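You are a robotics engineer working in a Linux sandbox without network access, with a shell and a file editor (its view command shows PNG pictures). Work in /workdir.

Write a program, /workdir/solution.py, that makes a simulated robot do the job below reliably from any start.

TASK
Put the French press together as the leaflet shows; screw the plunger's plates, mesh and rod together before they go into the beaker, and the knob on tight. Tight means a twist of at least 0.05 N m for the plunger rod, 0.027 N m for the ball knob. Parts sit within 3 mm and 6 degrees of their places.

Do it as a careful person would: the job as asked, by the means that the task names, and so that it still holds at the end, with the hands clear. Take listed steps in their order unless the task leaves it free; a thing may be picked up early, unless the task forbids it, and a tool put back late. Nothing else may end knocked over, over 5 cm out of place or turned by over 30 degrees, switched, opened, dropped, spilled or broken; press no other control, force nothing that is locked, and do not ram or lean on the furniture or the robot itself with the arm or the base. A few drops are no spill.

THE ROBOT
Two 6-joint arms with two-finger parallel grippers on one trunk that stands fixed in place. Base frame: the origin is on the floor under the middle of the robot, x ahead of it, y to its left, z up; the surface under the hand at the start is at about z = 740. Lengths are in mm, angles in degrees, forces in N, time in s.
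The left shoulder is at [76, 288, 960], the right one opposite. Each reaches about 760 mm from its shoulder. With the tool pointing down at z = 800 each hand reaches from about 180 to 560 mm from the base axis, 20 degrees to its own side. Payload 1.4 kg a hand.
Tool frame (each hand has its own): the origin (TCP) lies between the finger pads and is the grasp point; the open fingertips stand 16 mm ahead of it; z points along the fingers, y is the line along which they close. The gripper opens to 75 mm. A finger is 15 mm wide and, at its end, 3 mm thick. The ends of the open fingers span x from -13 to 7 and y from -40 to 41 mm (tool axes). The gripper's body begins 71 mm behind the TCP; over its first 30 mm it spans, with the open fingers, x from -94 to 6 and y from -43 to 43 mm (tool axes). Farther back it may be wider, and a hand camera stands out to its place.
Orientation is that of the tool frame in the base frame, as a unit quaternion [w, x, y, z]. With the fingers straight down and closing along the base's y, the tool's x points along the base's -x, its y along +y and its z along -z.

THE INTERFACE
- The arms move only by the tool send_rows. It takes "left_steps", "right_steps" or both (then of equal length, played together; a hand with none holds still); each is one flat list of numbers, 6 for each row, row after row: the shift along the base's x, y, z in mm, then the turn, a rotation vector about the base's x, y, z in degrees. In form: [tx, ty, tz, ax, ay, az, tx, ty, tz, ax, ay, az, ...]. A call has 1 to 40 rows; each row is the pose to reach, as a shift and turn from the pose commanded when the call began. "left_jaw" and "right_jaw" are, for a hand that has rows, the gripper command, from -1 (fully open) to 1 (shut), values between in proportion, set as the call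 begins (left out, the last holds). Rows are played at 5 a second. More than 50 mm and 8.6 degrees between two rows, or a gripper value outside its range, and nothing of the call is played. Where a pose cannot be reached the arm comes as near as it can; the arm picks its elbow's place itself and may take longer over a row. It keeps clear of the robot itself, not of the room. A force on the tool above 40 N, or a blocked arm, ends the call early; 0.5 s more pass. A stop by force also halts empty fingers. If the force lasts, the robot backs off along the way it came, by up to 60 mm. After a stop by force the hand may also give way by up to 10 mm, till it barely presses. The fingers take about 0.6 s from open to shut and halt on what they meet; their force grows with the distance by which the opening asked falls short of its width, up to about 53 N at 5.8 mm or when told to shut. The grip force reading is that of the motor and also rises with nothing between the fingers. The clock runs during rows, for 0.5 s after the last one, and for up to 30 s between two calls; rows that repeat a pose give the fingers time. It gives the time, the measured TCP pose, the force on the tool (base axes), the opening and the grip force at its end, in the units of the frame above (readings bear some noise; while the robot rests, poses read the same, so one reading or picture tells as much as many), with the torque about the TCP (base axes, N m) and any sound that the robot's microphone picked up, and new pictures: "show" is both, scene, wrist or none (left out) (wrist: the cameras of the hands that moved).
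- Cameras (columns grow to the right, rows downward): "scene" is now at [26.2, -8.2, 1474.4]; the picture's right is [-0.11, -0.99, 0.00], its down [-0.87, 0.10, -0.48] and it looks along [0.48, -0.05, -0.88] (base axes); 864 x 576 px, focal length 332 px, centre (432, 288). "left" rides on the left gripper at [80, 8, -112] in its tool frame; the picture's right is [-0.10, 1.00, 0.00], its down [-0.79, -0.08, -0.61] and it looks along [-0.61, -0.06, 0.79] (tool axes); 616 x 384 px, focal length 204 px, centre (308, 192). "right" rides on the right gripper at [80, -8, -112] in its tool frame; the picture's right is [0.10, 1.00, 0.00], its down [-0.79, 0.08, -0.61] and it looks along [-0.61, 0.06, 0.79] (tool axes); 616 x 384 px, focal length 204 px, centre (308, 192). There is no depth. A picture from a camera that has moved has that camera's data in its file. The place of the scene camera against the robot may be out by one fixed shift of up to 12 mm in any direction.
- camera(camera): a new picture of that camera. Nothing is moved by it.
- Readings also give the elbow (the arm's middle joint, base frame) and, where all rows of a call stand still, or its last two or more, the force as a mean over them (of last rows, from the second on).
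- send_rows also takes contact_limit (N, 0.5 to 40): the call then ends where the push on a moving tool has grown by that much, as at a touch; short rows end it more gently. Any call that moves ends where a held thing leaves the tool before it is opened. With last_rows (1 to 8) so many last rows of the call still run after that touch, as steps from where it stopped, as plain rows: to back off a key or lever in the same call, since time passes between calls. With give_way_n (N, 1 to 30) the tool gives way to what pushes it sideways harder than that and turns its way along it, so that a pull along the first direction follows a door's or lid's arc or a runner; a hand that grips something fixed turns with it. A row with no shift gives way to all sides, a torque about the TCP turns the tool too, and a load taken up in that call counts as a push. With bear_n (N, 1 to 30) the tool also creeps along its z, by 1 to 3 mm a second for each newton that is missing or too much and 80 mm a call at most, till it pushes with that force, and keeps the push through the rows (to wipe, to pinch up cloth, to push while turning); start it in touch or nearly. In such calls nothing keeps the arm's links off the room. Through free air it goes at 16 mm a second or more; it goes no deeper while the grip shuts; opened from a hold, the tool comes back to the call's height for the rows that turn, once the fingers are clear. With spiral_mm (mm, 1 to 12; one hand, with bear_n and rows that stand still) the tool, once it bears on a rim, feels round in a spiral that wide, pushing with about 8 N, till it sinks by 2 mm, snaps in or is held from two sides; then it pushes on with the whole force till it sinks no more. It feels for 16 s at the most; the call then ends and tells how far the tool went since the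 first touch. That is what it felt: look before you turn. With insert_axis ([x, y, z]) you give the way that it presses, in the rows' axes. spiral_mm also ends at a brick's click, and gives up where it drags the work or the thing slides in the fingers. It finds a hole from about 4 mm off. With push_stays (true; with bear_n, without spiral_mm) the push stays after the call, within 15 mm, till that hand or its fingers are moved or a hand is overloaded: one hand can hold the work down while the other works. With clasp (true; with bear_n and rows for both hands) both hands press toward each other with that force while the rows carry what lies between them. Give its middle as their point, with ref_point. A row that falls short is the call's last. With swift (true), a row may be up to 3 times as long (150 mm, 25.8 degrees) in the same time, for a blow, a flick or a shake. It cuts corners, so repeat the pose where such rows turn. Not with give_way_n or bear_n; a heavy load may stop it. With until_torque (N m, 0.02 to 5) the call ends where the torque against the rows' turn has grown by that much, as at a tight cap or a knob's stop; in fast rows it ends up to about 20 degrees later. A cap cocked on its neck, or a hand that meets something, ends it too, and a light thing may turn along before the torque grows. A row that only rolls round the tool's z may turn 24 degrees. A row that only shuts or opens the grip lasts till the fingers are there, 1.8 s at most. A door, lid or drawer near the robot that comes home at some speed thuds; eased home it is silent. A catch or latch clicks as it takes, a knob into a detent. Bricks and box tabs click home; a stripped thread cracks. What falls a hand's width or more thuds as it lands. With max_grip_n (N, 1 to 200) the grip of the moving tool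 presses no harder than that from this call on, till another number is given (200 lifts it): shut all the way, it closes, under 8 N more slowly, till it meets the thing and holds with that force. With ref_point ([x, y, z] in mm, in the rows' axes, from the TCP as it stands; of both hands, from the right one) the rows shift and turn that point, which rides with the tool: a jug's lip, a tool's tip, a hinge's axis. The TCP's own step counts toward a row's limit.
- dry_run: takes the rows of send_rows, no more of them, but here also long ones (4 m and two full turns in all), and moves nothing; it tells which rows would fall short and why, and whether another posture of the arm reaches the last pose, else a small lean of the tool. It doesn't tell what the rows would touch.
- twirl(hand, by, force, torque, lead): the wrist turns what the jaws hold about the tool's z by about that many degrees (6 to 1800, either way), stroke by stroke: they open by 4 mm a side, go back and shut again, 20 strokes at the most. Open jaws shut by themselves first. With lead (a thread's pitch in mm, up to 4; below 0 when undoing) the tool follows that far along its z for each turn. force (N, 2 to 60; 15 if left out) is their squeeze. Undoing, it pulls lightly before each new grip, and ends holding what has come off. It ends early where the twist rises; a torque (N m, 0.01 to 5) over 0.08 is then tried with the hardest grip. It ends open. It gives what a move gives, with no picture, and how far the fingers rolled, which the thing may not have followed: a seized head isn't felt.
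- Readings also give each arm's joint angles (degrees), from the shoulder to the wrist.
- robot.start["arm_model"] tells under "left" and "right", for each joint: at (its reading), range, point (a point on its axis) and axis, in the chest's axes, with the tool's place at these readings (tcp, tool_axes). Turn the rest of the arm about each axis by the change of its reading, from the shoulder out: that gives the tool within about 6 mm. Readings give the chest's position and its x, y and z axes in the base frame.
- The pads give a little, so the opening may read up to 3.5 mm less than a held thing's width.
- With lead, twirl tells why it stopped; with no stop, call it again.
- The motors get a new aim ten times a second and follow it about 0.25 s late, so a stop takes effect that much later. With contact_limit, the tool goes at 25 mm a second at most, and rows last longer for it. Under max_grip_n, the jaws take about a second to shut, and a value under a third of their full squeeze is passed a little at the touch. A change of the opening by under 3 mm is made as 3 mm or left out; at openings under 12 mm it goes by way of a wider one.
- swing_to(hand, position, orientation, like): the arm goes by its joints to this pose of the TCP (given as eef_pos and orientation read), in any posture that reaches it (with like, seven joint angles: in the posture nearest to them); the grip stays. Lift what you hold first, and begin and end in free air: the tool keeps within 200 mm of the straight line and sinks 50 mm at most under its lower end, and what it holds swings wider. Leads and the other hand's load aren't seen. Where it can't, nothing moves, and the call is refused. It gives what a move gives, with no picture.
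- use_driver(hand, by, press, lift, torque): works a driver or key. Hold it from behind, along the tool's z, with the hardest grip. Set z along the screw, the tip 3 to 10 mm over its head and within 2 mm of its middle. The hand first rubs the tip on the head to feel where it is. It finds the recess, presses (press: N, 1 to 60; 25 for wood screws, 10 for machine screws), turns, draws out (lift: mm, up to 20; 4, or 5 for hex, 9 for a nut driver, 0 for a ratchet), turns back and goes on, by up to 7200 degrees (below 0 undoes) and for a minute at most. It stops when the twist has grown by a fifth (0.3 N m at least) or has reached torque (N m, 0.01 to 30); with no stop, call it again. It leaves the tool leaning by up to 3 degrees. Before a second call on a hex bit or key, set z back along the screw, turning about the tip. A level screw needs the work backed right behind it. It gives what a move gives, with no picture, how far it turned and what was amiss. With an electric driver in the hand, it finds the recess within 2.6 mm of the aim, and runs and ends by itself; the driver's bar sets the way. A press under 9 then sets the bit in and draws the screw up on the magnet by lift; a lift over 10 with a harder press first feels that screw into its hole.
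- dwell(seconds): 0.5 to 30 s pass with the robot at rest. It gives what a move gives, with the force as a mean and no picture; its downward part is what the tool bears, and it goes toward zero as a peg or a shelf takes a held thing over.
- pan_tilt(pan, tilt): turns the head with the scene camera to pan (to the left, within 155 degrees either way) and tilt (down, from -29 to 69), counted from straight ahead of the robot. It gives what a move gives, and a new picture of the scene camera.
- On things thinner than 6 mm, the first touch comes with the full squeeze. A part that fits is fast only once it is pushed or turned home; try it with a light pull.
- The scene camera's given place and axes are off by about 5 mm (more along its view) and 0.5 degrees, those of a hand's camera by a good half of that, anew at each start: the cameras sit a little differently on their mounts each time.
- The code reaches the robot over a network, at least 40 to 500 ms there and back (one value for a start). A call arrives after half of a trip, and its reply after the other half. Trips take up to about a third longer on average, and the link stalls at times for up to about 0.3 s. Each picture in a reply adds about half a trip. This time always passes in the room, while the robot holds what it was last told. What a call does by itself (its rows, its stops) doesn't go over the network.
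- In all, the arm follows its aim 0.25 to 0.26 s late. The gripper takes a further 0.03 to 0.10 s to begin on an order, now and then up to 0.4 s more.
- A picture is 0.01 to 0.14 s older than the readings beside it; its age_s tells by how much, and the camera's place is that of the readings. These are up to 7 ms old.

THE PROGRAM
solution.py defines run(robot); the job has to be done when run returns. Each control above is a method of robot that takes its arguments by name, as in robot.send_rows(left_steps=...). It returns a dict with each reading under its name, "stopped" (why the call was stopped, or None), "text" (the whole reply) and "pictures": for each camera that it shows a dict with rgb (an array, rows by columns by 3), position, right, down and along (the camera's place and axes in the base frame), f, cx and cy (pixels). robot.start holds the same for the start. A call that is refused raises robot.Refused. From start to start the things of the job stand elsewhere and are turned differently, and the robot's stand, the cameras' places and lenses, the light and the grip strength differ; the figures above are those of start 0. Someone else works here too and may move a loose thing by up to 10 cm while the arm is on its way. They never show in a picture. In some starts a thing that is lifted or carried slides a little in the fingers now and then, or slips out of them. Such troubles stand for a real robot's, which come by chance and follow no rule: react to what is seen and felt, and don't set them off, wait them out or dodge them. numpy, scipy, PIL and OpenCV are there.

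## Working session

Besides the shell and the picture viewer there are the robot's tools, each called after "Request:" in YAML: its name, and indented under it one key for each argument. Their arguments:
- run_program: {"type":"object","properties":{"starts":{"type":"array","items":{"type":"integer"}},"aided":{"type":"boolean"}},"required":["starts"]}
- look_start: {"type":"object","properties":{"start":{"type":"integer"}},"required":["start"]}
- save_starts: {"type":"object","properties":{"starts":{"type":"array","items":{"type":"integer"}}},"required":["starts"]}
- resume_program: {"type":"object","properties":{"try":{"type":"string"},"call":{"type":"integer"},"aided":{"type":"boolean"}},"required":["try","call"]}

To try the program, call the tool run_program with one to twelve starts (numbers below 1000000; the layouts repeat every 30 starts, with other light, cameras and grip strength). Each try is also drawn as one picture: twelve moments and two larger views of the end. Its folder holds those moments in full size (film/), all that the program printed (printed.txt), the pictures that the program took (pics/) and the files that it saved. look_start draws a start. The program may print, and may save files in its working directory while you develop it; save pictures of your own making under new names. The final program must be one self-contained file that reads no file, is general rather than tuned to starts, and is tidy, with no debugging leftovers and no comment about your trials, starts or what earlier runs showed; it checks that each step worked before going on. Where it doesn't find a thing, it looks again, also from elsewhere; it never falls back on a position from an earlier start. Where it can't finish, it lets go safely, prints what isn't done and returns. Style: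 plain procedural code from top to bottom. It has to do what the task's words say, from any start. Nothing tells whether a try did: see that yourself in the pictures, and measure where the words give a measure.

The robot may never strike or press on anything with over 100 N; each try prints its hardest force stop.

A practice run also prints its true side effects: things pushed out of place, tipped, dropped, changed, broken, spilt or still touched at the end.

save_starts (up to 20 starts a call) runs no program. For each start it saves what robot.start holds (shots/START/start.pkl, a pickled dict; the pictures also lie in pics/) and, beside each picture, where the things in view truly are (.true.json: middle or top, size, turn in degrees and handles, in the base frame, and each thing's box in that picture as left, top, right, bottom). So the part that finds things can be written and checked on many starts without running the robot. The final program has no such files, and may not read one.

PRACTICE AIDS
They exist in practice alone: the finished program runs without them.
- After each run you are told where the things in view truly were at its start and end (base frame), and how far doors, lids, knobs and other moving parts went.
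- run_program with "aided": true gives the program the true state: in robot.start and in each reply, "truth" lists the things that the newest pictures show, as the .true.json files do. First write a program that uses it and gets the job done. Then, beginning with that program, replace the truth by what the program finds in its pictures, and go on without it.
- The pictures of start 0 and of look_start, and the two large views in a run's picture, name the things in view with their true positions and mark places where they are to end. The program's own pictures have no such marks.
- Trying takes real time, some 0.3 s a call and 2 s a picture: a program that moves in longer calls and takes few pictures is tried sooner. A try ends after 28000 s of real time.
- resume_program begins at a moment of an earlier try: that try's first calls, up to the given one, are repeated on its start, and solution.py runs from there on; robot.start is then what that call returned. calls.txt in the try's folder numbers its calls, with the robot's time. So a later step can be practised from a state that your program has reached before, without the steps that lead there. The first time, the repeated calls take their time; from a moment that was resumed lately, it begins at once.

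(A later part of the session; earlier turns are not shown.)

```bash
cd /workdir && cat src/65_finding.py src/70_skills.py
```

```text
# ---------------------------------------------------------------- the parts, and where they are

# How freely a part shifts and turns: where it stands, as the fingers shut on it, and once it hangs in them.
STANDING = [20, 20, 0.02, 0.05, 0.05, 5]
LEANING = [2, 2, 0.02, 5, 5, 5]
GRIPPED = [3, 3, 0.1, 0.3, 0.3, 5]
CARRIED = [0.08, 0.08, 2, 0.7, 0.7, 2]


def new_part(name, shape, plain, grip, depth, width, squeeze, aside=0.0, perch=0.0, slack=10):
    """A part that starts on a stand of height perch; in a picture at least the share plain of its edges shows.

    It is gripped at the height grip, aside from its axis and depth beyond the TCP, where it has this width.
    It can slide down by slack and still be held."""
    part = dict(name=name, shape=shape, plain=plain, grip=grip, depth=depth, width=width, squeeze=squeeze,
                aside=aside, perch=perch, slack=slack, pose=None, home=None, lost=False, turns=0.0)
    part["stack"] = [part]
    return part


def spot(part, height):
    return carry(part["pose"], UP * height)


def foot_height(part):
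    """How high a part's foot is above that of the lowest part that it is joined to."""
    return max([-carry(inverse(part["pose"]), spot(other, 0))[2] for other in part["stack"] if other is not part] + [0])


def bodies(parts):
    return [(part["shape"], part["pose"]) for part in parts]


def apart_from(job, *parts):
    """The known parts that are neither these nor joined to them."""
    known = [part for part in job["parts"] if part["pose"] is not None]
    return [part for part in known if all(part["stack"] is not other["stack"] for other in parts)]


def put_at(part, frame):
    """Note a part's new pose; what is joined to it has gone along."""
    if part["pose"] is not None:
        motion = frame @ inverse(part["pose"])
        for other in part["stack"]:
            other["pose"] = motion @ other["pose"]
    part["pose"] = frame


def covering(part, *others):
    """What may hide some of a part: the things joined to it, and these others with theirs."""
    return bodies([member for group in (part, *others) for member in group["stack"] if member is not part])


def see_standing(view, part, reach, *others):
    """Renew a standing part's pose from a view. Tells whether it is there; close to where it was, less of it need show."""
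    hidden = covering(part, *others)
    frame, match, _ = locate(view, part["shape"], part["pose"], reach, STANDING, hidden)
    if reach < 12 and match < part["plain"] + 0.25:
        farther, better, _ = locate(view, part["shape"], part["pose"], 12, STANDING, hidden)
        if better > max(match, part["plain"]) + 0.12:
            frame, match = farther, better
    there = match > part["plain"] * (1 if reach > 5 else 0.8)
    if there:
        put_at(part, frame)
    return there


def hold_at(part, in_hand):
    """Note how a part has come to lie in the hand."""
    part["in_hand"] = part["as_gripped"] = in_hand


def see_held(view, part, *others, play=CARRIED):
    """Renew a held part's pose from a view. Tells whether it shows plainly."""
    put_at(part, view["tool"] @ part["in_hand"])
    frame, match, _ = fit(view, part["shape"], part["pose"], play, covering(part, *others),
                          expected=view["tool"] @ part["as_gripped"], pivot=UP * part["grip"])
    if match > part["plain"]:
        put_at(part, frame)
        part["in_hand"] = inverse(view["tool"]) @ frame
    return match > part["plain"]


def rod_top(view, frame):
    """The height on the rod's axis at which its dark end shows against the bright table; None against a dark ground."""
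    heights = np.arange(160.0, 112, -0.5)
    shade = colours_at(view["image"], project(view, carry(frame, heights[:, None] * UP))).mean(1)
    dark = np.flatnonzero(shade < 0.55 * shade[0])
    return heights[dark[0]] if len(dark) and shade[0] > 70 else None


def see_gripped(view, part):
    """Note how a standing part lies in the fingers, which have drawn it to their middle in shutting."""
    in_hand = inverse(view["tool"]) @ part["pose"]
    across = carry(in_hand, UP * part["grip"])[1]
    hold_at(part, shifted(in_hand, [0, np.sign(across) * part["aside"] - across, 0]))
    see_held(view, part, play=GRIPPED)
    hold_at(part, part["in_hand"])
    if part["name"] == "rod":
        part.update(top=rod_top(view, part["pose"]) or 155.0, shape=ROD if part["shape"] is ROD_IN_SOCKET else part["shape"])


def see_slide(view, part, *others):
    """Note it where a view shows plainly that a held part has slid down, swung or rolled in the fingers.

    Others are parts close below it, which would have stopped it soon."""
    top = rod_top(view, view["tool"] @ part["in_hand"]) if part["name"] == "rod" else None
    if top and top < part["top"] - 2:
        hold_at(part, part["in_hand"] @ pose(UP * (top - part["top"])))
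    frame, shape, hidden = view["tool"] @ part["in_hand"], part["shape"], covering(part, *others)
    _, match, count = fit(view, shape, frame, CARRIED, hidden, pivot=UP * part["grip"])
    if match < part["plain"] + 0.2 and shape is not ROD:
        swing = view["tool"][:3, 1] * np.degrees(3.5 / max(shape["radius"], part["grip"]))
        swings = [0] if shape is KNOB or shape is PLUNGER else range(-3, 4)
        slid = [shifted(turned(frame, swing * k, carry(frame, UP * part["grip"])), -UP * drop)
                for k in swings for drop in range(0, 9 if others else part["slack"] + 7, 4)]
        rolled = search(view, shape, frame, 6, hidden) if shape is SPRING or shape is MESH else [frame]
        least = 0.06 if shape is BEAKER and not others else 0.15  # the beaker's sides match at any height
        for starts, gain in [(slid, least), (rolled, 0.35)]:
            fits = [fit(view, shape, start, CARRIED, hidden, (3, 2, 1.5), pivot=UP * part["grip"]) for start in starts]
            other, better, _ = max(fits, key=lambda result: result[1] * (result[2] > 0.7 * count))
            if better > max(match + gain, part["plain"] + least):
                hold_at(part, inverse(view["tool"]) @ other)
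                break


def face_handle(part, views):
    """Turn the frame's pose so that its x points along the handle, whose outline the views show."""
    line = np.vstack([np.linspace(a, b, int(length(b - a) / 4), endpoint=False) for a, b in zip(HANDLE, HANDLE[1:])])
    directions = unit(np.gradient(line, axis=0))
    frames = [pose(part["pose"][:3, 3], rotation(UP * angle)) for angle in range(0, 360, 4)]
    scores = np.zeros(len(frames))
    for view in views:
        for k, frame in enumerate(frames):
            eye = view["camera"][:3, 3]
            aside = 5.5 * unit(np.cross(directions, carry(inverse(frame), eye) - line))
            outline = np.vstack([line + aside, line - aside])
            placed, pixels, normals, seen = edge_lines(view, frame, outline, np.vstack([directions] * 2))
            match = (pixel_values(view["field"], pixels) * (normals[:, 0] - 1j * normals[:, 1]) ** 2).real
            scores[k] += np.sum((match - 0.3) * (seen & ~hides(FRAME, frame, placed, eye)))
    part["pose"] = frames[scores.argmax()]


def at_home(part, place, within):
    """Whether a place is that at which a part was first found."""
    return part["home"] is None or length((place - part["home"])[:2]) < within


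def clearance(part, place):
    """How high above the ground a part's foot is where it stands at a place: on its perch, or on the parts joined to it."""
    return part["perch"] * at_home(part, place, 25) + foot_height(part)


def rest_height(job, part, place):
    """The height of a part's foot where it stands at a place, in a tray or on the table."""
    in_tray = any(np.abs(carry(inverse(tray), place)[:2]).max() < 97 for tray in job["trays"])
    return TABLE + 4 * in_tray + clearance(part, place)


def vacant(part, frame, others):
    """Whether a part in this pose keeps out of the others."""
    radius = part["shape"]["radius"]
    return all(length((frame - other["pose"])[:2, 3]) > 0.7 * (radius + other["shape"]["radius"]) for other in others)


def find(job, part, views, centre, reach):
    """Search several views for a part that stands within reach of centre. Tells how well it matches; 0 if it isn't found."""
    shape, others = part["shape"], apart_from(job, part)
    tried, best, best_score = [], None, part["plain"] + 0.015 * (7 - len(views))
    for view in views:
        candidates = search(view, shape, pose([*centre[:2], rest_height(job, part, centre)]), reach, count=16)
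        for candidate in [frame for frame in candidates if vacant(part, frame, others)][:4]:
            sight = (candidate - view["camera"])[:3, 3]
            candidate = shifted(candidate, sight / sight[2] * (rest_height(job, part, candidate[:3, 3]) - candidate[2, 3]))
            if any(length((candidate - old)[:2, 3]) < 5 for old in tried):
                continue
            tried.append(candidate)
            frames, matches, counts = zip(*[locate(other, shape, candidate, 4, STANDING, bodies(others)) for other in views])
            weights = np.minimum(2 * np.array(counts) / (max(counts) + 1), 1) * (np.array(counts) > 12)
            frame, score = frames[np.argmax(weights * matches)], weights @ matches / max(weights.sum(), 2)
            if score > best_score and vacant(part, frame, others):
                best, best_score = frame, score
    if best is None:
        return 0
    put_at(part, best)
    part["home"] = spot(part, 0) if part["home"] is None else part["home"]
    part["depth"] = max(part["depth"], FINGERTIP[2] - 1 - part["grip"] - clearance(part, spot(part, 0)))
    if part["name"] == "frame":
        face_handle(part, views)
    return best_score


def find_askew(job, part, views, centre, reach, least):
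    """Search several views for a part that may lean on something. Tells whether it matches better than least."""
    shape, others = part["shape"], apart_from(job, part)
    large = [other for other in others if other["name"] != "knob"]
    leans = [rotation(tilt * level(angle))
             for tilt, apart in [(0, 360), (18, 60), (36, 36), (54, 24)] for angle in range(0, 360, apart)]
    best, best_score = None, least
    for view in views[:4]:
        starts = [start for axes in leans
                  for start in search(view, shape, pose([*centre[:2], TABLE + 18], axes), reach, count=3)]
        fits = [fit(view, shape, start, LEANING) for start in starts]
        seen = max(fits, key=lambda result: result[1] * (result[2] > 30) * vacant(part, result[0], large))[0]
        sight = (seen - view["camera"])[:3, 3]
        for height in range(2, 40, 3):
            frame = shifted(seen, sight / sight[2] * (TABLE + height - seen[2, 3]))
            frames, matches, _ = zip(*[fit(other, shape, frame, LEANING, bodies(others)) for other in views])
            if np.mean(matches) > best_score and vacant(part, frame, large):
                tilt = np.median([-righting(found[:3, 2]) for found in frames], axis=0)
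                best, best_score = pose(frame[:3, 3], rotation(tilt)), np.mean(matches)
    if best is not None:
        put_at(part, best)
    return best is not None


def right_way_up(job, part, views):
    """Whether the views show a part plainly better in its pose than turned over."""
    shape, others = part["shape"], bodies(apart_from(job, part))
    over = part["pose"] @ pose(UP * shape["height"], rotation([180, 0, 0]))
    up, down = (np.mean([locate(view, shape, frame, 8, STANDING, others)[1] for view in views])
                for frame in (part["pose"], over))
    return up > down + 0.13


def look_for(job, arm, part, centre, reach):
    """Look round a place from above, and from more and more sides, till the part is found."""
    may_lean = part["name"] in ("collar", "lid") and part["home"] is not None and len(part["stack"]) == 1
    views, score, last_pose = [], 0, part["pose"]
    for back, left, twist in [(90, 0, 25), (90, 0, -25), (150, 0, 0), (20, 0, 0), (70, 110, 0), (70, -110, 0)]:
        toward = bearing(arm, centre)
        place = np.r_[centre[:2], TABLE + 235] - back * level(toward) + left * level(toward + 90)
        radius = length((place - arm["shoulder"])[:2])
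        place += (np.clip(radius, 200, 500) - radius) * level(bearing(arm, place))
        views.append(travel(arm, facing(arm, place, twist), apart_from(job), rest=2, look=True))
        if len(views) >= 2:
            score = find(job, part, views, centre, reach * (1 if len(views) < 5 else 1.7)) or score
        part["lost"] = not (score > 0.6 and right_way_up(job, part, views) if may_lean else score)
        if not part["lost"]:
            return
    if may_lean and (find_askew(job, part, views, centre, 1.3 * reach, max(score, part["plain"]) + 0.1) or score):
        part["lost"] = not right_way_up(job, part, views)
    if part["lost"]:
        part["pose"] = last_pose
        raise Mishap(f"the {part['name']} is not to be seen, or not the right way up")


# ---------------------------------------------------------------- taking, aiming and setting down

def planned_hold(part, pitch, side=1):
    """The pose that a part will have in a hand that takes it with this pitch."""
    axes = tool_axes(0, pitch)
    return inverse(pose([0, side * part["aside"], part["grip"]] - axes @ [-7 if part["aside"] else -2, 0, part["depth"]], axes))


def holding(in_hand, yaw, place):
    """The pose of a tool that faces yaw and holds its load upright, with the foot at place."""
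    up = in_hand[:3, 2]
    forward = unit(np.cross([0, 1, 0], up))
    axes = rotation(UP * yaw) @ np.array([forward, np.cross(up, forward), up])
    return pose(place - axes @ in_hand[:3, 3], axes)


def best_stance(arm, holds, place, rise, openings, things):
    """The first of these holds that reaches from place up by rise, and a yaw at which the hand has room at both openings."""
    options = []
    for twist in (0, 15, -15, 30, -30, 45, -45, 60, -60, 80, -80):
        yaw = bearing(arm, place) + twist
        for hold in holds:
            tool = holding(hold, yaw, place)
            if reaches(arm, shifted(tool, UP * rise)) and reaches(arm, tool):
                gap = room(np.vstack([hand_posts(arm, tool, opening) for opening in np.linspace(*openings, 3)]), things)
                if gap > 14:
                    return hold, yaw
                options.append((gap - abs(twist) / 30, hold, yaw))
                break
    if not options or max(option[0] for option in options) < -10:
        raise Mishap(f"the {arm['side']} hand can't get at {np.round(place)}")
    return max(options, key=lambda option: option[0])[1:]


def holds_for(arm, part, highest, side=1):
    """The ways to hold a part, by rising pitch, in which the hand can bring its foot to the place highest."""
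    holds = [planned_hold(part, pitch, side) for pitch in range(0, 52, 3)]
    while holds and not reaches(arm, holding(holds[0], bearing(arm, highest), highest)):
        holds.pop(0)
    return holds


def fixtures(job):
    """The trays' rims and pegs."""
< truncated lines 294-310 >
...d not clearance(part, spot(part, 0)):  # a disc that lies flat is pinched off the ground
        lower(arm, np.zeros(3), goal[:3, 3] - UP * 6, 3, 1)
    return see_standing(look_now(arm), part, 3)


def check_load(arm, view, *others):
    """Make sure that the load, which hangs free, is still in the hand, and see how it lies there."""
    load = arm["load"]
    if not grips(arm, load["width"]):
        raise Mishap(f"the {load['name']} has slipped out of the fingers")
    see_slide(view, load, *others)
    see_held(view, load, *others)


def level_grip(arm, part):
    """The pose of a tool whose fingers close on the level diameter of a leaning part."""
    axes = facing(arm, spot(part, part["grip"]) + UP * 40)[:3, :3]
    axes = axes @ rotation(UP * wrapped(heading(part["pose"][:3, 2] @ axes), 180))
    return pose(spot(part, part["grip"]) - axes[:, 2] * part["depth"], axes)


def set_upright(job, arm, part):
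    """Lift a part off what it leans on, and let it sink flat at the place where it first stood."""
    if room(hand_posts(arm, level_grip(arm, part), 75), apart_from(job, part)) < -4:
        raise Mishap(f"the {arm['side']} hand can't get at the {part['name']}")
    above = within_reach(arm, shifted(level_grip(arm, part), UP * 45))
    if see_standing(travel(arm, above, apart_from(job), opening=75, rest=2, look=True), part, 12):
        shift_hand(arm, level_grip(arm, part)[:3, 3] - tool_pose(arm)[:3, 3], step=8)
        steer(arm, np.zeros(3), level_grip(arm, part)[:3, 3], 1.5)
        set_fingers(arm, 0, max_grip_n=part["squeeze"])
        if grips(arm, part["width"]):
            arm["load"], arm["way_back"] = part, []
            hold_at(part, inverse(tool_pose(arm)) @ part["pose"])
            raise_hand(arm, 25)
            travel(arm, within_reach(arm, pose(part["home"] + UP * 55, aim_pose(arm)[:3, :3])), apart_from(job))
            lower(arm, part["in_hand"][:3, 3], part["home"] - UP * 10, 4, 4)
            put_at(part, pose(part["home"]))
            let_go(arm, 0)
    set_fingers(arm, 75)


def take(job, arm, part, highest, side=1):
    """Grip and lift a part so that its foot can be brought to the place highest, unless the hand has it already."""
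    opening = min(75, part["width"] + 32)
    if part["lost"]:
        look_for(job, arm, part, spot(part, 0), 115)
    for _ in range(4):
        if arm["load"] is part:
            return
        if lean(part["pose"][:3, 2]) > 4:
            set_upright(job, arm, part)
        elif come_down_on(job, arm, part, holds_for(arm, part, highest, side), opening):
            view = set_fingers(arm, 0, max_grip_n=part["squeeze"], look=True)
            if grips(arm, part["width"]):
                arm["load"], arm["way_back"] = part, []
                see_gripped(view, part)
                shift_hand(arm, UP * 14, step=4)
                check_load(arm, shift_hand(arm, UP * (11 + part["slack"]), step=10, look=True))
                return
            set_fingers(arm, opening)
        raise_hand(arm, 25)
        look_for(job, arm, part, spot(part, 0), 115)
    raise Mishap(f"the {part['name']} can't be gripped")


def bring(job, arm, tip, guide, mouth, seat):
    """Carry the load to above the part guide, turned so that the hand has room down to where it will sit. Gives that yaw."""
    load = arm["load"]
    lead = -15 if load["shape"] is PLUNGER else 30  # so far beyond the guide, the load leaves it in view
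    for _ in range(3):
        others = apart_from(job, load, guide)
        yaw = best_stance(arm, [load["in_hand"]], spot(guide, seat), mouth - tip - seat + 10, (45, 75), others)[1]
        beyond = spot(guide, mouth - tip + 15 + load["slack"]) + lead * level(yaw)
        ahead = within_reach(arm, holding(load["in_hand"], yaw, beyond))
        view = travel(arm, ahead, apart_from(job), rest=2, look=True)
        check_load(arm, view)
        if see_standing(view, guide, 16, load):
            job["errand"] = dict(arm=arm, part=load, guide=guide, seat=seat, outlook=ahead)
            arm["way_back"] = [holding(load["in_hand"], yaw, spot(guide, mouth - tip + 11))]
            move(arm, within_reach(arm, shifted(arm["way_back"][0], UP * load["slack"])), *arm["way_back"], step=10)
            return yaw
        look_for(job, arm, guide, spot(guide, 0), 115)
    raise Mishap(f"the {guide['name']} isn't where it was seen")


def align(arm, tip, guide, target):
    """Bring the point at height tip of the load to target, given from the foot of the standing part guide."""
    load = arm["load"]
    for _ in range(5):
        view = look_now(arm)
        check_load(arm, view, guide)
        see_standing(view, guide, 3, load)
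        goal = spot(guide, 0) + target
        if lean(load["pose"][:3, 2]) > 1.2:
            move(arm, turned(aim_pose(arm), righting(load["pose"][:3, 2]), spot(load, tip)))
        elif length((goal - spot(load, tip)) * [1, 1, 0.3]) < 0.9:
            return
        steer(arm, carry(load["in_hand"], UP * tip), goal, 0.6)


def feel_down(arm, tip, guide, target, step, push):
    """Lower the load's point at height tip toward target. Gives the height that it gets to; both count from guide's foot."""
    return target[2] + lower(arm, carry(arm["load"]["in_hand"], UP * tip), spot(guide, 0) + target, step, push)


def thread_on(arm, tip, guide, mouth, least, most, yaw, push):
    """Lower the load's point at height tip through the mouth of guide, by least to most. Tells how deep it went.

    Where it catches, it is tried at the likeliest place beside that is left."""
    load, line = arm["load"], np.arange(-4.8, 4.9, 0.3)
    ahead, left = (cells.ravel() for cells in np.meshgrid(line, line))
    places = np.outer(ahead, level(yaw)) + np.outer(left, level(yaw + 90))
    chance, height, drift = np.exp(-0.5 * (ahead / 2) ** 2 - 0.5 * (left / 1.4) ** 2), mouth + 5, np.zeros(3)
    for _ in range(16):
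        beside = places[chance.argmax()] - drift
        align(arm, tip, guide, beside + UP * height)
        depth = mouth - feel_down(arm, tip, guide, beside + UP * (mouth - most), 2.5, push)
        if depth > least and grips(arm, load["width"]):
            return depth
        view = look_now(arm)
        plain = see_held(view, load, guide)
        see_standing(view, guide, 3, load)
        met = (spot(load, tip) - spot(guide, 0)) * [1, 1, 0]
        chance *= 1 - 0.6 * np.exp(-(np.linalg.norm(places - met, axis=1) / 1.6) ** 4)
        drift += 0.4 * (np.clip(met - beside, -2.5, 2.5) - drift)
        if depth < -3 and plain:  # it has slid along the line of sight
            sight = carry(load["in_hand"], UP * tip) - (arm["mount"] @ arm["given_mount"])[:3, 3]
            hold_at(load, shifted(load["in_hand"], sight * min(-depth - 1, 5) / abs(sight @ load["in_hand"][:3, 2])))
        height = mouth + 5 - max(depth, 0)
        shift_hand(arm, UP * (push + 4), step=5)
    raise Mishap(f"the {load['name']} doesn't go onto the {guide['name']}")


def set_home(arm, tip, guide, seat, step):
    """Lower the load till it, or the fingertips, rest with its point at height tip about seat above the foot of guide."""
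    for beside in [0 * UP] + [1.5 * level(angle) for angle in (0, 180, 90, 270, 45, 225, 135, 315)]:
        if feel_down(arm, tip, guide, beside + UP * (seat + 12), step, 6) < seat + 14:
            if feel_down(arm, tip, guide, beside + UP * (seat - 8), 3, 5.5) < seat + 9:
                return
        shift_hand(arm, UP * 10, step=5)
    raise Mishap(f"the {arm['load']['name']} doesn't go home")


def let_go(arm, rise):
    """Take the push off, open the fingers and rise. Gives a view from there."""
    shift_hand(arm, UP * max(0.0, -sag(arm) - 2))
    set_fingers(arm, min(75, arm["load"]["width"] + 16))
    arm["load"] = None
    return raise_hand(arm, rise, rest=2, look=True)


def put_down(job, arm, place):
    """Stand the load on the table. Tells whether it is seen there."""
    load = arm["load"]
    place = place + UP * foot_height(load)
    yaw = best_stance(arm, [load["in_hand"]], place, 30, (load["width"], load["width"] + 16), apart_from(job, load))[1]
    check_load(arm, travel(arm, holding(load["in_hand"], yaw, place + UP * (18 + load["slack"])), apart_from(job), look=True))
    move(arm, holding(load["in_hand"], yaw, place + UP * 12), step=8)
    lower(arm, load["in_hand"][:3, 3], place - UP * 10, 3, 4)
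    put_at(load, pose(place, rotation(UP * heading((tool_pose(arm) @ load["in_hand"])[:2, 0]))))
    return see_standing(let_go(arm, 55), load, 12)


def join(load, guide, seat):
    """Note that the load now sits on guide, with its foot seat above that part's foot."""
    put_at(load, pose(spot(guide, seat), rotation(UP * heading(load["pose"][:2, 0]))))
    stack = guide["stack"] + load["stack"]
    for part in stack:
        part["stack"] = stack


def sits(view, part, guide, seat, margin=0.0):
    """Whether a view shows a part upright on guide, seat above its foot, and more plainly than what it is to cover."""
    put_at(part, pose(spot(guide, seat), rotation(UP * heading(part["pose"][:2, 0]))))
    covered = guide["name"] in ("bottom plate", "spring plate", "collar")
    bare = locate(view, guide["shape"], guide["pose"], 5, STANDING)[1] if covered else 0
    return locate(view, part["shape"], part["pose"], 5, STANDING, covering(part, guide))[1] > max(bare, part["plain"] + margin)


def leave_on(arm, guide, seat, rise):
    """Let go of the load, and make sure that it sits on guide."""
    load = arm["load"]
    view = let_go(arm, rise)
    if not sits(view, load, guide, seat):
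        raise Mishap(f"the {load['name']} doesn't sit on the {guide['name']}")
    join(load, guide, seat)
    see_standing(view, load, 5)


def leave_in(arm, guide, seat, rise):
    """Let go of the load, which has been felt to rest inside guide, and make sure that this has stayed in its place."""
    load = arm["load"]
    view = let_go(arm, rise)
    if not see_standing(view, guide, 16) or load["shape"] is BEAKER and not sits(view, load, guide, seat, 0.11):
        raise Mishap(f"the {load['name']} doesn't stand in the {guide['name']}")
    join(load, guide, seat)


# ---------------------------------------------------------------- screwing

def stand_on_thread(job, arm, guide, mouth, play):
    """Stand the load on a thread, into which it sinks by play, and leave the open fingers round it.

    The thread's tip, mouth above the foot of guide, is first felt twice with the flat beside the load's hole."""
    load = arm["load"]
    yaw = bring(job, arm, 0, guide, mouth, mouth - play - 6)
    felt = []
    for side in (90, -90, 0, 180):
        if len(felt) < 2:
            beside = 5.2 * level(yaw + side)
            align(arm, 0, guide, beside + UP * (mouth + 7))
            height = feel_down(arm, 0, guide, beside + UP * (mouth - 7), 2, 3)
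            felt += [height] * int(height > mouth - 4)
            move(arm, *arm["way_back"], step=5)
    if not felt or thread_on(arm, 0, guide, min(np.mean(felt), min(felt) + 0.7), 0.55 * play, play + 5, yaw, 3.5) > play + 3.5:
        raise Mishap(f"the {load['name']} doesn't meet its thread")
    join(load, guide, mouth - play)
    let_go(arm, 0)


def wrist_sweep(arm, part):
    """A hold on a standing part, and the yaws between which the hand can turn it."""
    for half in (100, 90, 80, 65, 50):
        yaws = bearing(arm, spot(part, 0)) + np.linspace(half, -half, 9)
        for pitch in range(0, 22, 3):
            hold = planned_hold(part, pitch)
            if all(reaches(arm, holding(hold, yaw, spot(part, 0)), 10) for yaw in yaws[[4, 0, 8, 2, 6]]):
                return hold, yaws
    raise Mishap(f"the {arm['side']} hand can't turn the {part['name']} there")


def get_round(job, arm, part, guide):
    """Bring the open fingers round a part that is to be screwed onto guide, unless they are there."""
    for _ in range(4):
        if length(tool_pose(arm)[:3, 3] - spot(part, part["grip"])) < 20:
            return
        raise_hand(arm, 25)
        look_for(job, arm, guide, spot(guide, 0), 115)
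        come_down_on(job, arm, part, holds_for(arm, part, spot(part, 60)), part["width"] + 30)
    raise Mishap(f"the fingers don't get round the {part['name']}")


def wind_to(arm, part, hold, yaw, **options):
    """Turn the open fingers round a part till the hand faces yaw."""
    now = heading(np.cross(aim_pose(arm)[:3, 1], UP))
    yaws = np.linspace(now, yaw, int(abs(yaw - now) / 25) + 2)[1:]
    return move(arm, *[holding(hold, angle, spot(part, 0)) for angle in yaws], **options)


def grip_at(arm, part, guide, hold, yaw, width, squeeze):
    """Wind the open fingers to yaw, centre them on a part that stands on guide, and shut them."""
    if not see_standing(wind_to(arm, part, hold, yaw, rest=2, look=True), guide, 16):
        raise Mishap(f"the {guide['name']} isn't seen under the hand")
    steer(arm, hold[:3, 3], spot(part, 0), 1.0)
    set_fingers(arm, 0, max_grip_n=squeeze)
    if not grips(arm, width):
        raise Mishap(f"the fingers missed the {part['name']}")


def run_down(arm, part, guide, seat, turns, squeeze, push):
    """With the open fingers round a part, spin it clockwise, stroke by stroke, down a thread of 1 mm pitch toward seat.

    The hand aims push mm too low, so that friction keeps the other half of the thread from turning along."""
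    while part["turns"] < turns:
        hold, yaws = wrist_sweep(arm, part)
        grip_at(arm, part, guide, hold, yaws[0], part["width"], squeeze)
        sunk = carry(tool_pose(arm), hold[:3, 3])[2] - spot(part, 0)[2] + min(sag(arm), 0)
        move(arm, *[holding(hold, yaw, spot(part, sunk - push)) for yaw in yaws])
        send(arm, [arm["aim"]] * 2, opening=part["width"] + 30)
        part["turns"] += (yaws[0] - yaws[-1]) / 360
        part["pose"][2, 3] = max(part["pose"][2, 3] - (yaws[0] - yaws[-1]) / 360, spot(guide, seat)[2])


def tighten(arm, part, guide, hold, yaw, width, force, torque):
    """Turn a part a short way while pressing it down, so that friction holds what it is screwed to.

    Tells whether the twist reached torque, or was so great that the holes of guide turned along."""
    grip_at(arm, part, guide, hold, yaw, width, 200)
    path, spin = [arm["aim"]], heading(guide["pose"][:2, 0])
    for angle in range(2, 29, 2):
        path.append(solve(arm, turned(aim_pose(arm), -UP * angle, tool_pose(arm)[:3, 3]), path[-1])[0])
    send(arm, [pressing(arm, path[0], force * min(k / 7, 1)) for k in range(1, 10)])
    send(arm, [pressing(arm, joints, force) for joints in path], until_torque=torque)
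    tight = arm["tight"]
    if not tight:
        send(arm, [pressing(arm, path[-1], force * k / 5) for k in range(4, -1, -1)])
    set_fingers(arm, width + 30)
    holes = guide["shape"]["holes"][0]
    if not tight and holes and see_standing(wind_to(arm, part, hold, yaw, rest=2, look=True), guide, 8):
        tight = abs(wrapped(heading(guide["pose"][:2, 0]) - spin, 360 / holes)) > 8
    return tight
```

```bash
cd /workdir && cat src/80_job.py src/90_run.py
```

```text
# ---------------------------------------------------------------- the job

def new_job(robot):
    parts = [new_part("frame", FRAME, plain=0.28, grip=89, depth=5, width=5.5, squeeze=200, aside=32.4),
             new_part("beaker", BEAKER, plain=0.25, grip=104, depth=4, width=60, squeeze=25, slack=30),
             new_part("bottom plate", PLATE, plain=0.52, grip=5, depth=10, width=50, squeeze=30),
             new_part("mesh", MESH, plain=0.48, grip=1, depth=6.5, width=51.5, squeeze=30, perch=12),
             new_part("spring plate", SPRING, plain=0.46, grip=3, depth=6, width=52, squeeze=30, perch=12),
             new_part("rod", ROD_IN_SOCKET, plain=0.39, grip=125, depth=0, width=6, squeeze=200, slack=30),
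             new_part("collar", COLLAR, plain=0.28, grip=21, depth=10.5, width=59.5, squeeze=25),
             new_part("lid", LID, plain=0.44, grip=12, depth=7.5, width=59.5, squeeze=200),
             new_part("knob", KNOB, plain=0.38, grip=12.3, depth=6, width=27.3, squeeze=200)]
    job = dict(parts=parts, robot=robot, left=new_arm(robot, "left"), right=new_arm(robot, "right"))
    return dict(job, **{part["name"]: part for part in parts})


def survey(job):
    """Calibrate both arms and find the trays and all parts."""
    park(job["left"])
    park(job["right"])
    for pan, tilt in [(0, 55), (12, 48), (-12, 62), (0, 40)]:
        scene = job["scene"] = scene_view(job["robot"], pan, tilt)
        job["trays"] = [find_tray(scene, blue) for blue in (0, 1)]
        if all(tray is not None for tray in job["trays"]):
            break
    else:
        raise Mishap("the two trays are not to be seen")
    for side, names in [("left", ["bottom plate", "spring plate", "rod", "mesh"]),
                        ("right", ["lid", "collar", "knob", "beaker"])]:
        arm = job[side]
        job["trays"], views = calibrate(arm, job["trays"])
        centre = job["trays"][side == "left"][:3, 3]
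        for name in names:
            if not find(job, job[name], views[:4], centre, 100):
                look_for(job, arm, job[name], centre, 130)
        if side == "left":
            park(arm)
    look_for(job, job["right"], job["frame"], (job["trays"][0] + job["trays"][1])[:3, 3] / 2, 140)
    job["place"] = work_place(job, job["frame"], [job["left"], job["right"]])
    for arm in (job["right"], job["left"]):
        for radius in (455, 300):
            touch_table(arm, free_places(job, 35, 30, 255), radius, job["place"], apart_from(job))
        fit_arm(arm, job["trays"])
        if arm is job["right"]:
            park(arm)


def free_places(job, from_edge, from_trays, from_robot):
    """The places on the table that keep these distances from its edge, from the trays and from the robot."""
    places, colours, seen = table_map(job["scene"], TABLE)
    _, labels = cv2.connectedComponents((~seen | (colours.mean(2) < 0.5)).astype(np.uint8))
    floor = np.isin(labels, labels[0][labels[0] > 0])
    free = 2 * cv2.distanceTransform(np.pad(~floor, 1).astype(np.uint8), cv2.DIST_L2, 5)[1:-1, 1:-1] > from_edge
    for tray in job["trays"]:
        free &= np.linalg.norm(np.maximum(np.abs(carry(inverse(tray), places)[..., :2]) - 100, 0), axis=2) > from_trays
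    return places[free & (places[..., 0] > from_robot)]


def work_place(job, part, arms):
    """The free place on the table for a part that is nearest to the shoulders of these arms."""
    places = free_places(job, 80, 58, 300)
    distances = np.max([np.linalg.norm((places - arm["shoulder"])[:, :2], axis=1) - 17 * arm["sign"] for arm in arms], axis=0)
    for other in apart_from(job, part):
        gaps = np.linalg.norm((places - spot(other, 0))[:, :2], axis=1) - other["shape"]["radius"]
        distances += 20 * np.maximum(95 - gaps, 0)
    return places[distances.argmin()]


def fetch_frame(job):
    """Stand the frame where both hands can work above it."""
    frame, place = job["frame"], job["place"]
    arms = job["left"], job["right"]
    arm, other = sorted(arms, key=lambda arm: (arm["load"] is None, length(spot(frame, 0) - arm["shoulder"])))
    if arm["load"] is None and length((place - spot(frame, 0))[:2]) < 25:
        return
    clear_away(other)
    side = 1 if frame["pose"][:3, 0] @ level(bearing(arm, spot(frame, 0)) + 90) < 0 else -1
    take(job, arm, frame, place + UP * 40, side)
    if not put_down(job, arm, place):
        look_for(job, arm, frame, place, 60)


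def seat_beaker(job):
    arm, beaker, frame = job["right"], job["beaker"], job["frame"]
    clear_away(job["left"])
    take(job, arm, beaker, spot(frame, 115))
    yaw = bring(job, arm, 0, frame, mouth=98, seat=10)
    thread_on(arm, 0, frame, mouth=98, least=5, most=10, yaw=yaw, push=5.5)
    set_home(arm, 0, frame, seat=10, step=12)
    leave_in(arm, frame, seat=10, rise=50)
    frame["shape"] = FRAME_WITH_BEAKER


def stack_disc(job, disc, guide, mouth, seat):
    """Put the mesh or the spring plate on the bottom plate's stud, which ends mouth above the foot of guide."""
    arm = job["left"]
    clear_away(job["right"])
    take(job, arm, disc, spot(guide, mouth + 25))
    yaw = bring(job, arm, 0, guide, mouth, seat)
    thread_on(arm, 0, guide, mouth, least=5.5, most=9.5, yaw=yaw, push=3)
    leave_on(arm, guide, seat, rise=50)


def stack_mesh(job):
    stack_disc(job, job["mesh"], job["bottom plate"], mouth=30, seat=10)


def stack_spring_plate(job):
    stack_disc(job, job["spring plate"], job["mesh"], mouth=20, seat=2)


def set_rod(job):
    take(job, job["left"], job["rod"], spot(job["spring plate"], 60))
    stand_on_thread(job, job["left"], job["spring plate"], mouth=18, play=6)


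def screw_rod(job):
    """Run the rod down, then tighten it by its nut, with the hand leaning so that the shaft passes the palm."""
    arm, rod, spring = job["left"], job["rod"], job["spring plate"]
    by_nut = planned_hold(dict(rod, grip=25), -48)
    get_round(job, arm, rod, spring)
    for turns in (6.4, 7.3, 8.4, 10):
        run_down(arm, rod, spring, seat=6, turns=turns, squeeze=200, push=3)
        by_shaft, yaws = wrist_sweep(arm, rod)
        yaw = bearing(arm, spot(rod, 0)) + 112
        wind_to(arm, rod, by_shaft, yaws[0], opening=44)
        see_standing(move(arm, holding(by_nut, yaw, spot(rod, 100)), look=True), spring, 16)
        see_standing(move(arm, holding(by_nut, yaw, spot(rod, 25)), step=10, look=True), spring, 8)
        tight = all([tighten(arm, rod, spring, by_nut, yaw, 14, force, torque)
                     for force, torque in [(15, 0.09), (18, 0.12), (18, 0.13)]])
        move(arm, holding(by_nut, yaw, spot(rod, 100)), holding(by_shaft, yaws[0], spot(rod, 0)), step=12)
        if tight:
            wind_to(arm, rod, by_shaft, yaws[4])
            see_standing(raise_hand(arm, 55, look=True), spring, 16)
            rod.update(shape=PLUNGER, pose=spring["pose"] @ pose(UP * 6), grip=115)
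            return
    raise Mishap("the rod doesn't get tight")


def sink_plunger(job):
    arm, rod, frame = job["left"], job["rod"], job["frame"]
    tip = -18  # the plates hang so far below the rod's foot
    take(job, arm, rod, spot(frame, 195))
    yaw = bring(job, arm, tip, frame, mouth=135, seat=31)
    thread_on(arm, tip, frame, mouth=135, least=17, most=24, yaw=yaw, push=4.5)
    set_home(arm, tip, frame, seat=13, step=10)
    leave_in(arm, frame, seat=31, rise=62)


def seat_collar(job):
    arm, collar, frame = job["right"], job["collar"], job["frame"]
    clear_away(job["left"])
    take(job, arm, collar, spot(frame, 200))
    yaw = bring(job, arm, 0, frame, mouth=186, seat=118.5)  # over the rod first
    move(arm, holding(collar["in_hand"], yaw, spot(frame, 145)), step=10)
    thread_on(arm, 0, frame, mouth=135, least=5, most=10, yaw=yaw, push=5.5)
    set_home(arm, 0, frame, seat=118.5, step=4)
    leave_on(arm, frame, seat=118.5, rise=72)


def seat_lid(job):
    arm, lid, collar = job["right"], job["lid"], job["collar"]
    take(job, arm, lid, spot(collar, 82))
    yaw = bring(job, arm, 0, collar, mouth=67.5, seat=18)
    thread_on(arm, 0, collar, mouth=67.5, least=6, most=12, yaw=yaw, push=4)
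    set_home(arm, 0, collar, seat=18, step=8)
    leave_on(arm, collar, seat=18, rise=62)


def set_knob(job):
    take(job, job["right"], job["knob"], spot(job["lid"], 64))
    stand_on_thread(job, job["right"], job["lid"], mouth=49.5, play=3.5)


def screw_knob(job):
    arm, knob, lid = job["right"], job["knob"], job["lid"]
    get_round(job, arm, knob, lid)
    for turns in (6.9, 8, 9, 10):
        run_down(arm, knob, lid, seat=40, turns=turns, squeeze=15, push=5)
        hold, yaws = wrist_sweep(arm, knob)
        tight = [tighten(arm, knob, lid, hold, yaws[4] + 14, knob["width"], force, torque)
                 for force, torque in [(15, 0.09), (20, 0.1), (20, 0.04)]]
        if tight[-1]:
            view = raise_hand(arm, 35, look=True)
            if see_standing(view, lid, 8) and sits(view, knob, lid, 40):
                return
            raise Mishap("the knob doesn't sit on the rod")
    raise Mishap("the knob doesn't get tight")


STEPS = [(survey, "finding the parts"),
         (fetch_frame, "standing the frame within reach"),
         (seat_beaker, "the beaker in the frame"),
         (stack_mesh, "the mesh on the bottom plate"),
         (stack_spring_plate, "the spring plate on the mesh"),
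         (set_rod, "the rod on the stud"),
         (screw_rod, "screwing the rod tight"),
         (sink_plunger, "the plunger in the beaker"),
         (seat_collar, "the collar in the beaker"),
         (seat_lid, "the lid on the collar"),
         (set_knob, "the knob on the rod"),
         (screw_knob, "screwing the knob tight")]


def got_home(job, margin, arm, part, guide, seat, outlook):
    """Look whether a part that has left the hand sits in its place, and note it if so."""
    if sits(travel(arm, outlook, apart_from(job, part), rest=2, look=True), part, guide, seat, margin):
        join(part, guide, seat)
    return part["stack"] is guide["stack"]


def recover(job):
    """Take the hands back out of the work, and look for what has left them. Tells whether that is in its place."""
    for arm in (job["left"], job["right"]):
        load, errand = arm["load"], job["errand"]
        send(arm, [arm["aim"]] * 3)
        if load and grips(arm, load["width"]):
            while arm["way_back"]:
                move(arm, arm["way_back"].pop(), step=6)
            continue
        arm["load"], hand = None, tool_pose(arm)
        set_fingers(arm, 75)
        if errand and errand["arm"] is arm and got_home(job, 0.17 if load else 0, **errand):
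            return True
        if load:
            place = carry(hand, load["in_hand"][:3, 3])
            place += np.clip(spot(load, 0) - place, -40, 40)  # it fell somewhere on the way here
            put_at(load, pose([*place[:2], TABLE + foot_height(load)]))
            look_for(job, arm, load, spot(load, 0), 115)
        clear_away(arm)
    return False


def finish(job):
    """Stand what the hands hold on the table, and take them clear."""
    for arm in (job["left"], job["right"]):
        if arm["load"]:
            put_down(job, arm, work_place(job, arm["load"], [arm]))
        clear_away(arm)


def succeeds(job, action):
    try:
        return action(job) is not False
    except (Mishap, job["robot"].Refused) as trouble:
        print(trouble)
        return False


def run(robot):
    job = new_job(robot)
    for number, (step, _) in enumerate(STEPS):
        for _ in range(4):
            job["errand"] = None
            if succeeds(job, step) or succeeds(job, recover):
                break
        else:
            succeeds(job, finish)
            print("Not done:", "; ".join(words for _, words in STEPS[number:]))
            return
    succeeds(job, finish)
    print("The French press is together.")
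```

```bash
cd /workdir && grep -h -A1 "sits spring plate mesh" runs/*/log.txt | grep "stand spring" | sed -E 's/.* m ([0-9.]+) .*\| (.*)/\1 \2/' | sort -n | head -20; echo; grep -h -A1 "sits spring plate mesh" runs/*/log.txt | grep -c "stand spring"; sed -n '/^def fixtures/,/^def check_load/p' src/70_skills.py; cat tools/hooks.py | head -120
```

```text
0.52 404 340 756 t0 y-32
0.63 480 352 741 t20 y-46
0.81 405 339 756 t0 y-47
0.82 355 189 756 t0 y-54
0.82 405 239 756 t0 y-36
0.82 415 291 756 t0 y-36
0.83 355 289 756 t0 y-49
0.84 405 189 756 t0 y-41
0.84 420 292 756 t0 y-34
0.85 405 241 756 t0 y-51
0.86 420 292 756 t0 y-35
0.87 352 287 756 t0 y-47
0.88 403 140 756 t0 y-40
0.88 404 140 756 t0 y-40
0.88 432 342 756 t0 y-47
0.89 332 287 756 t0 y-50
0.89 404 140 756 t0 y-25
0.89 405 290 756 t0 y-49
0.89 416 237 756 t0 y-35
0.89 430 342 756 t0 y-47

142
def fixtures(job):
    """The trays' rims and pegs."""
    pegs = [dict(name="peg", shape=PEG, pose=pose(part["home"] - UP * part["perch"])) for part in job["parts"] if part["perch"]]
    return pegs + [dict(shape=TRAY, pose=tray) for tray in job["trays"]]


def come_down_on(job, arm, part, holds, opening):
    """Bring the open fingers round a part, looking on the way. Tells whether it was where it had been seen."""
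    things = apart_from(job, part) + ([] if at_home(part, spot(part, 0), 8) else fixtures(job))
    hold, yaw = best_stance(arm, holds, spot(part, 0), 60, (part["width"], opening), things)
    above = holding(hold, yaw, spot(part, 60))
    if not see_standing(travel(arm, above, apart_from(job), opening=opening, rest=2, look=True), part, 16):
        return False
    if not see_standing(move(arm, holding(hold, yaw, spot(part, 34 if part["grip"] > 50 else 18)), rest=2, look=True), part, 4):
        return False
    goal = holding(hold, yaw, spot(part, 0))
    shift_hand(arm, goal[:3, 3] - tool_pose(arm)[:3, 3], step=8)
    steer(arm, np.zeros(3), goal[:3, 3], 1.0)
    if part["perch"] and not clearance(part, spot(part, 0)):  # a disc that lies flat is pinched off the ground
        lower(arm, np.zeros(3), goal[:3, 3] - UP * 6, 3, 1)
    return see_standing(look_now(arm), part, 3)


def check_load(arm, view, *others):

# ================= DEV HOOKS =================
import pickle as _pk, time as _time, traceback as _tb, base64 as _b64, zlib as _zl, sys as _sys
np.set_printoptions(precision=1,suppress=True,linewidth=220)
_LOG=open('log.txt','w'); _D=dict(T={},views=[],calls=0,t=0,last={},snap={}); _JOB={}
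_NAMES={'frame':'copper frame','beaker':'glass beaker','mesh':'mesh disc','rod':'plunger rod','collar':'strainer collar','lid':'copper lid','knob':'ball knob'}
_SHAPES={'frame':FRAME,'fb':FRAME_WITH_BEAKER,'beaker':BEAKER,'bottom plate':PLATE,'mesh':MESH,'spring plate':SPRING,'rod':ROD,'sock':ROD_IN_SOCKET,'plunger':PLUNGER,'collar':COLLAR,'lid':LID,'knob':KNOB}
def log(*a): print(f"[{_D['calls']} {_D['t']:.0f}]",*[np.round(x,2) if isinstance(x,(float,np.floating)) else x for x in a],file=_LOG,flush=True)
class _P(_pk.Pickler):
    def persistent_id(s,o):
        if isinstance(o,_Wrap): return 'robot'
        if isinstance(o,dict):
            for n,sh in _SHAPES.items():
                if o is sh: return n
            if 'field' in o: return 'view'
def _snap():
    import io
    if _JOB:
        b=io.BytesIO(); _P(b).dump((_JOB['job'],_D['T'])); _D['snap'][_D['calls']]=_zl.compress(b.getvalue())
def restore(robot):
    import io
    class U(_pk.Unpickler):
        def persistent_load(s,i): return robot if i=='robot' else _SHAPES.get(i)
    job,T=U(io.BytesIO(_zl.decompress(_b64.b64decode(STATE)))).load(); _D['T']={**T,**_D['T']}; _JOB['job']=job; _D['calls']=STATE_CALL
    return job
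class _Wrap:
    def __init__(s,r): s._r=r; s.start=r.start; s.Refused=r.Refused; s._t(r.start)
    def _t(s,r):
        for t in r.get('truth') or []: _D['T'][t['name']]=t
        if 't' in r: _D['t']=r['t']; _D['last']=r
    def __getattr__(s,n):
        def f(**k):
            _snap(); r=getattr(s._r,n)(**k); _D['calls']+=1; s._t(r)
            ex=[l for l in r['text'].split('\n') if not l.startswith(('t:','left_','right_','chest','head pan','taken'))and 'joints allow' not in l]
            if ex or r.get('stopped'): log('   >>',n,r.get('stopped'),ex)
            return r
        return f
def truth(n):
    t=_D['T'].get(_NAMES.get(n,n))
    if not t: return ''
    c=np.array([*t['centre'][:2],t['foot_top_z'][0]],float)
    if n=='frame': c-=21*level(t['yaw'])
    return f"{c[0]:.0f} {c[1]:.0f} {c[2]:.0f} t{t.get('tilt')} y{t.get('yaw'):.0f}"
_hand_view=hand_view
def hand_view(arm,picture):
    v=_hand_view(arm,picture); v['id']=len(_D['views'])
    _D['views'].append(dict(picture={k:x for k,x in picture.items() if k!='rgb'},file='v%d.png'%v['id'],side=arm['side'],camera=v['camera'],tool=v['tool'],opening=v['opening'],joints=v['joints'],call=_D['calls'],T=dict(_D['T']),fits=[],open=_zl.compress(np.packbits(v['open'])),fingers={k:_zl.compress(np.packbits(m)) for k,m in v['fingers'].items()}))
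    cv2.imwrite('v%d.png'%v['id'],np.asarray(picture['rgb'])[...,::-1],[cv2.IMWRITE_PNG_COMPRESSION,1])
    return v
_calibrate=calibrate
def calibrate(arm,trays):
    trays,views=_calibrate(arm,trays)
    for v in views: _D['views'][v['id']].update(camera=v['camera'],tool=v['tool'])
    log('cal',arm['side'],arm['offsets'],arm['mount'][:3,3],len(views)); return trays,views
_run=run
def run(robot):
    t0=_time.time()
    try: _run(_Wrap(robot))
    except Exception: log(_tb.format_exc()); print(_tb.format_exc()[-200:])
    finally:
        log('real',_time.time()-t0,'cpu',_time.process_time()); _D.pop('last'); _pk.dump(_D,open('dev.pkl','wb'))
_fit=fit; _FITS=[]
def fit(*a,**k): r=_fit(*a,**k); _FITS.append(r); return r
_locate=locate
def locate(*a,**k): r=_locate(*a,**k); _FITS.append(r); return r
def _seen(fn,held):
    def f(view,part,*a,**k):
        _FITS.clear(); ok=fn(view,part,*a,**k); fr,m,n=max([f for f in _FITS if f[0] is part['pose'] or np.allclose(f[0],part['pose'])] or _FITS,key=lambda f:f[1])
        if 'id' in view: _D['views'][view['id']]['fits'].append((_NAMES.get(part['name'],part['name']),fr.copy(),held,m,n,bool(ok)))
        log('  v%s'%view.get('id'),'held' if held else 'stand',part['name'],fr[:3,3],'m',m,n,'' if ok else 'NO!',*(('in',part['in_hand'][:3,3],part['in_hand'][:2,2]*57.3,'lean',round(lean(fr[:3,2]),1),'op',view['opening']) if held else ('y',round(heading(fr[:2,0])),'dz',round(_fit(view,part['shape'],fr,[20,20,5,.05,.05,5],covering(part,*a[1:]))[0][2,3]-fr[2,3],1))),'|',truth(part['name']))
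        return ok
    return f
see_standing=_seen(see_standing,False); see_held=_seen(see_held,True)
_see_slide=see_slide
def see_slide(view,part,*a):
    b=part['in_hand']; _see_slide(view,part,*a)
    if part['in_hand'] is not b: log('  v%s SLIDE'%view.get('id'),part['name'],b[:3,3],part['in_hand'][:3,3],part['in_hand'][:2,2]*57.3)
_find=find
def find(job,part,views,*a,**k):
    _JOB['job']=job; ok=_find(job,part,views,*a,**k); log('find',part['name'],bool(ok),round(ok,2),[v['id'] for v in views],part['pose'][:3,3] if ok else '','|',truth(part['name'])); return ok
_send=send
def send(arm,*g,**k):
    r=_send(arm,*g,**k)
    if _D.get('verbose'): log('      mv',tool_pose(arm)[:3,3],'lag',(aim_pose(arm)-tool_pose(arm))[:3,3],'F',arm['force'],'op',arm['opening'],_D['last'][arm['side']+'_grasp_force'])
    return r
def _logged(name):
    fn=globals()[name]
    def f(*a,**k):
        try: r=fn(*a,**k)
        except Exception as e:
            if 'parts' in a[0] and len(a)==1: log('!!!',name,repr(e),_tb.format_exc().split('\n')[-7:-2] if not isinstance(e,Mishap) else '')
            raise
        if name=='best_stance': log(name,'pitch',round(lean(-r[0][:3,2])),'twist',round(r[1]-bearing(a[0],a[2])))
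        elif name=='fit_arm': log(name,a[0]['offsets'],a[0]['stand'][:3,3],[t[:2,3] for t in r],[round(carry(true_chain(a[0],j)[0],FINGERTIP)[2],1) for j in a[0]['touches']])
        elif name=='touch_table': log(name,carry(true_chain(a[0],a[0]['touches'][-1])[0],FINGERTIP))
        else: log(name.upper() if 'parts' in a[0] and len(a)==1 else name,*[x['name'] for x in a if isinstance(x,dict) and 'name' in x],'' if r is None or isinstance(r,dict) else r,rels() if name in ('grip_at','tighten','screw_rod','screw_knob') else '')
        return r
    globals()[name]=f
def rels():
    T=_D['T']; y=lambda n:T.get(n,{}).get('yaw',0)
    return f"r-b {wrapped(y('plunger rod')-y('bottom plate')):.0f} k-r {wrapped(y('ball knob')-y('plunger rod')):.0f} | {truth('rod')} | {truth('knob')}"
for _n in ['set_upright','feel_down','take','best_stance','thread_on','let_go','grip_at','tighten','fit_arm','touch_table','sits','set_home','put_down','recover']+[s.__name__ for s,_ in STEPS]:
    if _n in globals(): _logged(_n)
STEPS=[(globals()[s.__name__],w) for s,w in STEPS]
_find_askew=find_askew
def find_askew(job,part,views,*a,**k):
    ok=_find_askew(job,part,views,*a,**k); log('askew',part['name'],ok,[v['id'] for v in views],a,part['pose'][:3,3] if ok else '','lean',lean(part['pose'][:3,2]),heading(part['pose'][:2,2]),'|',truth(part['name'])); return ok
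```

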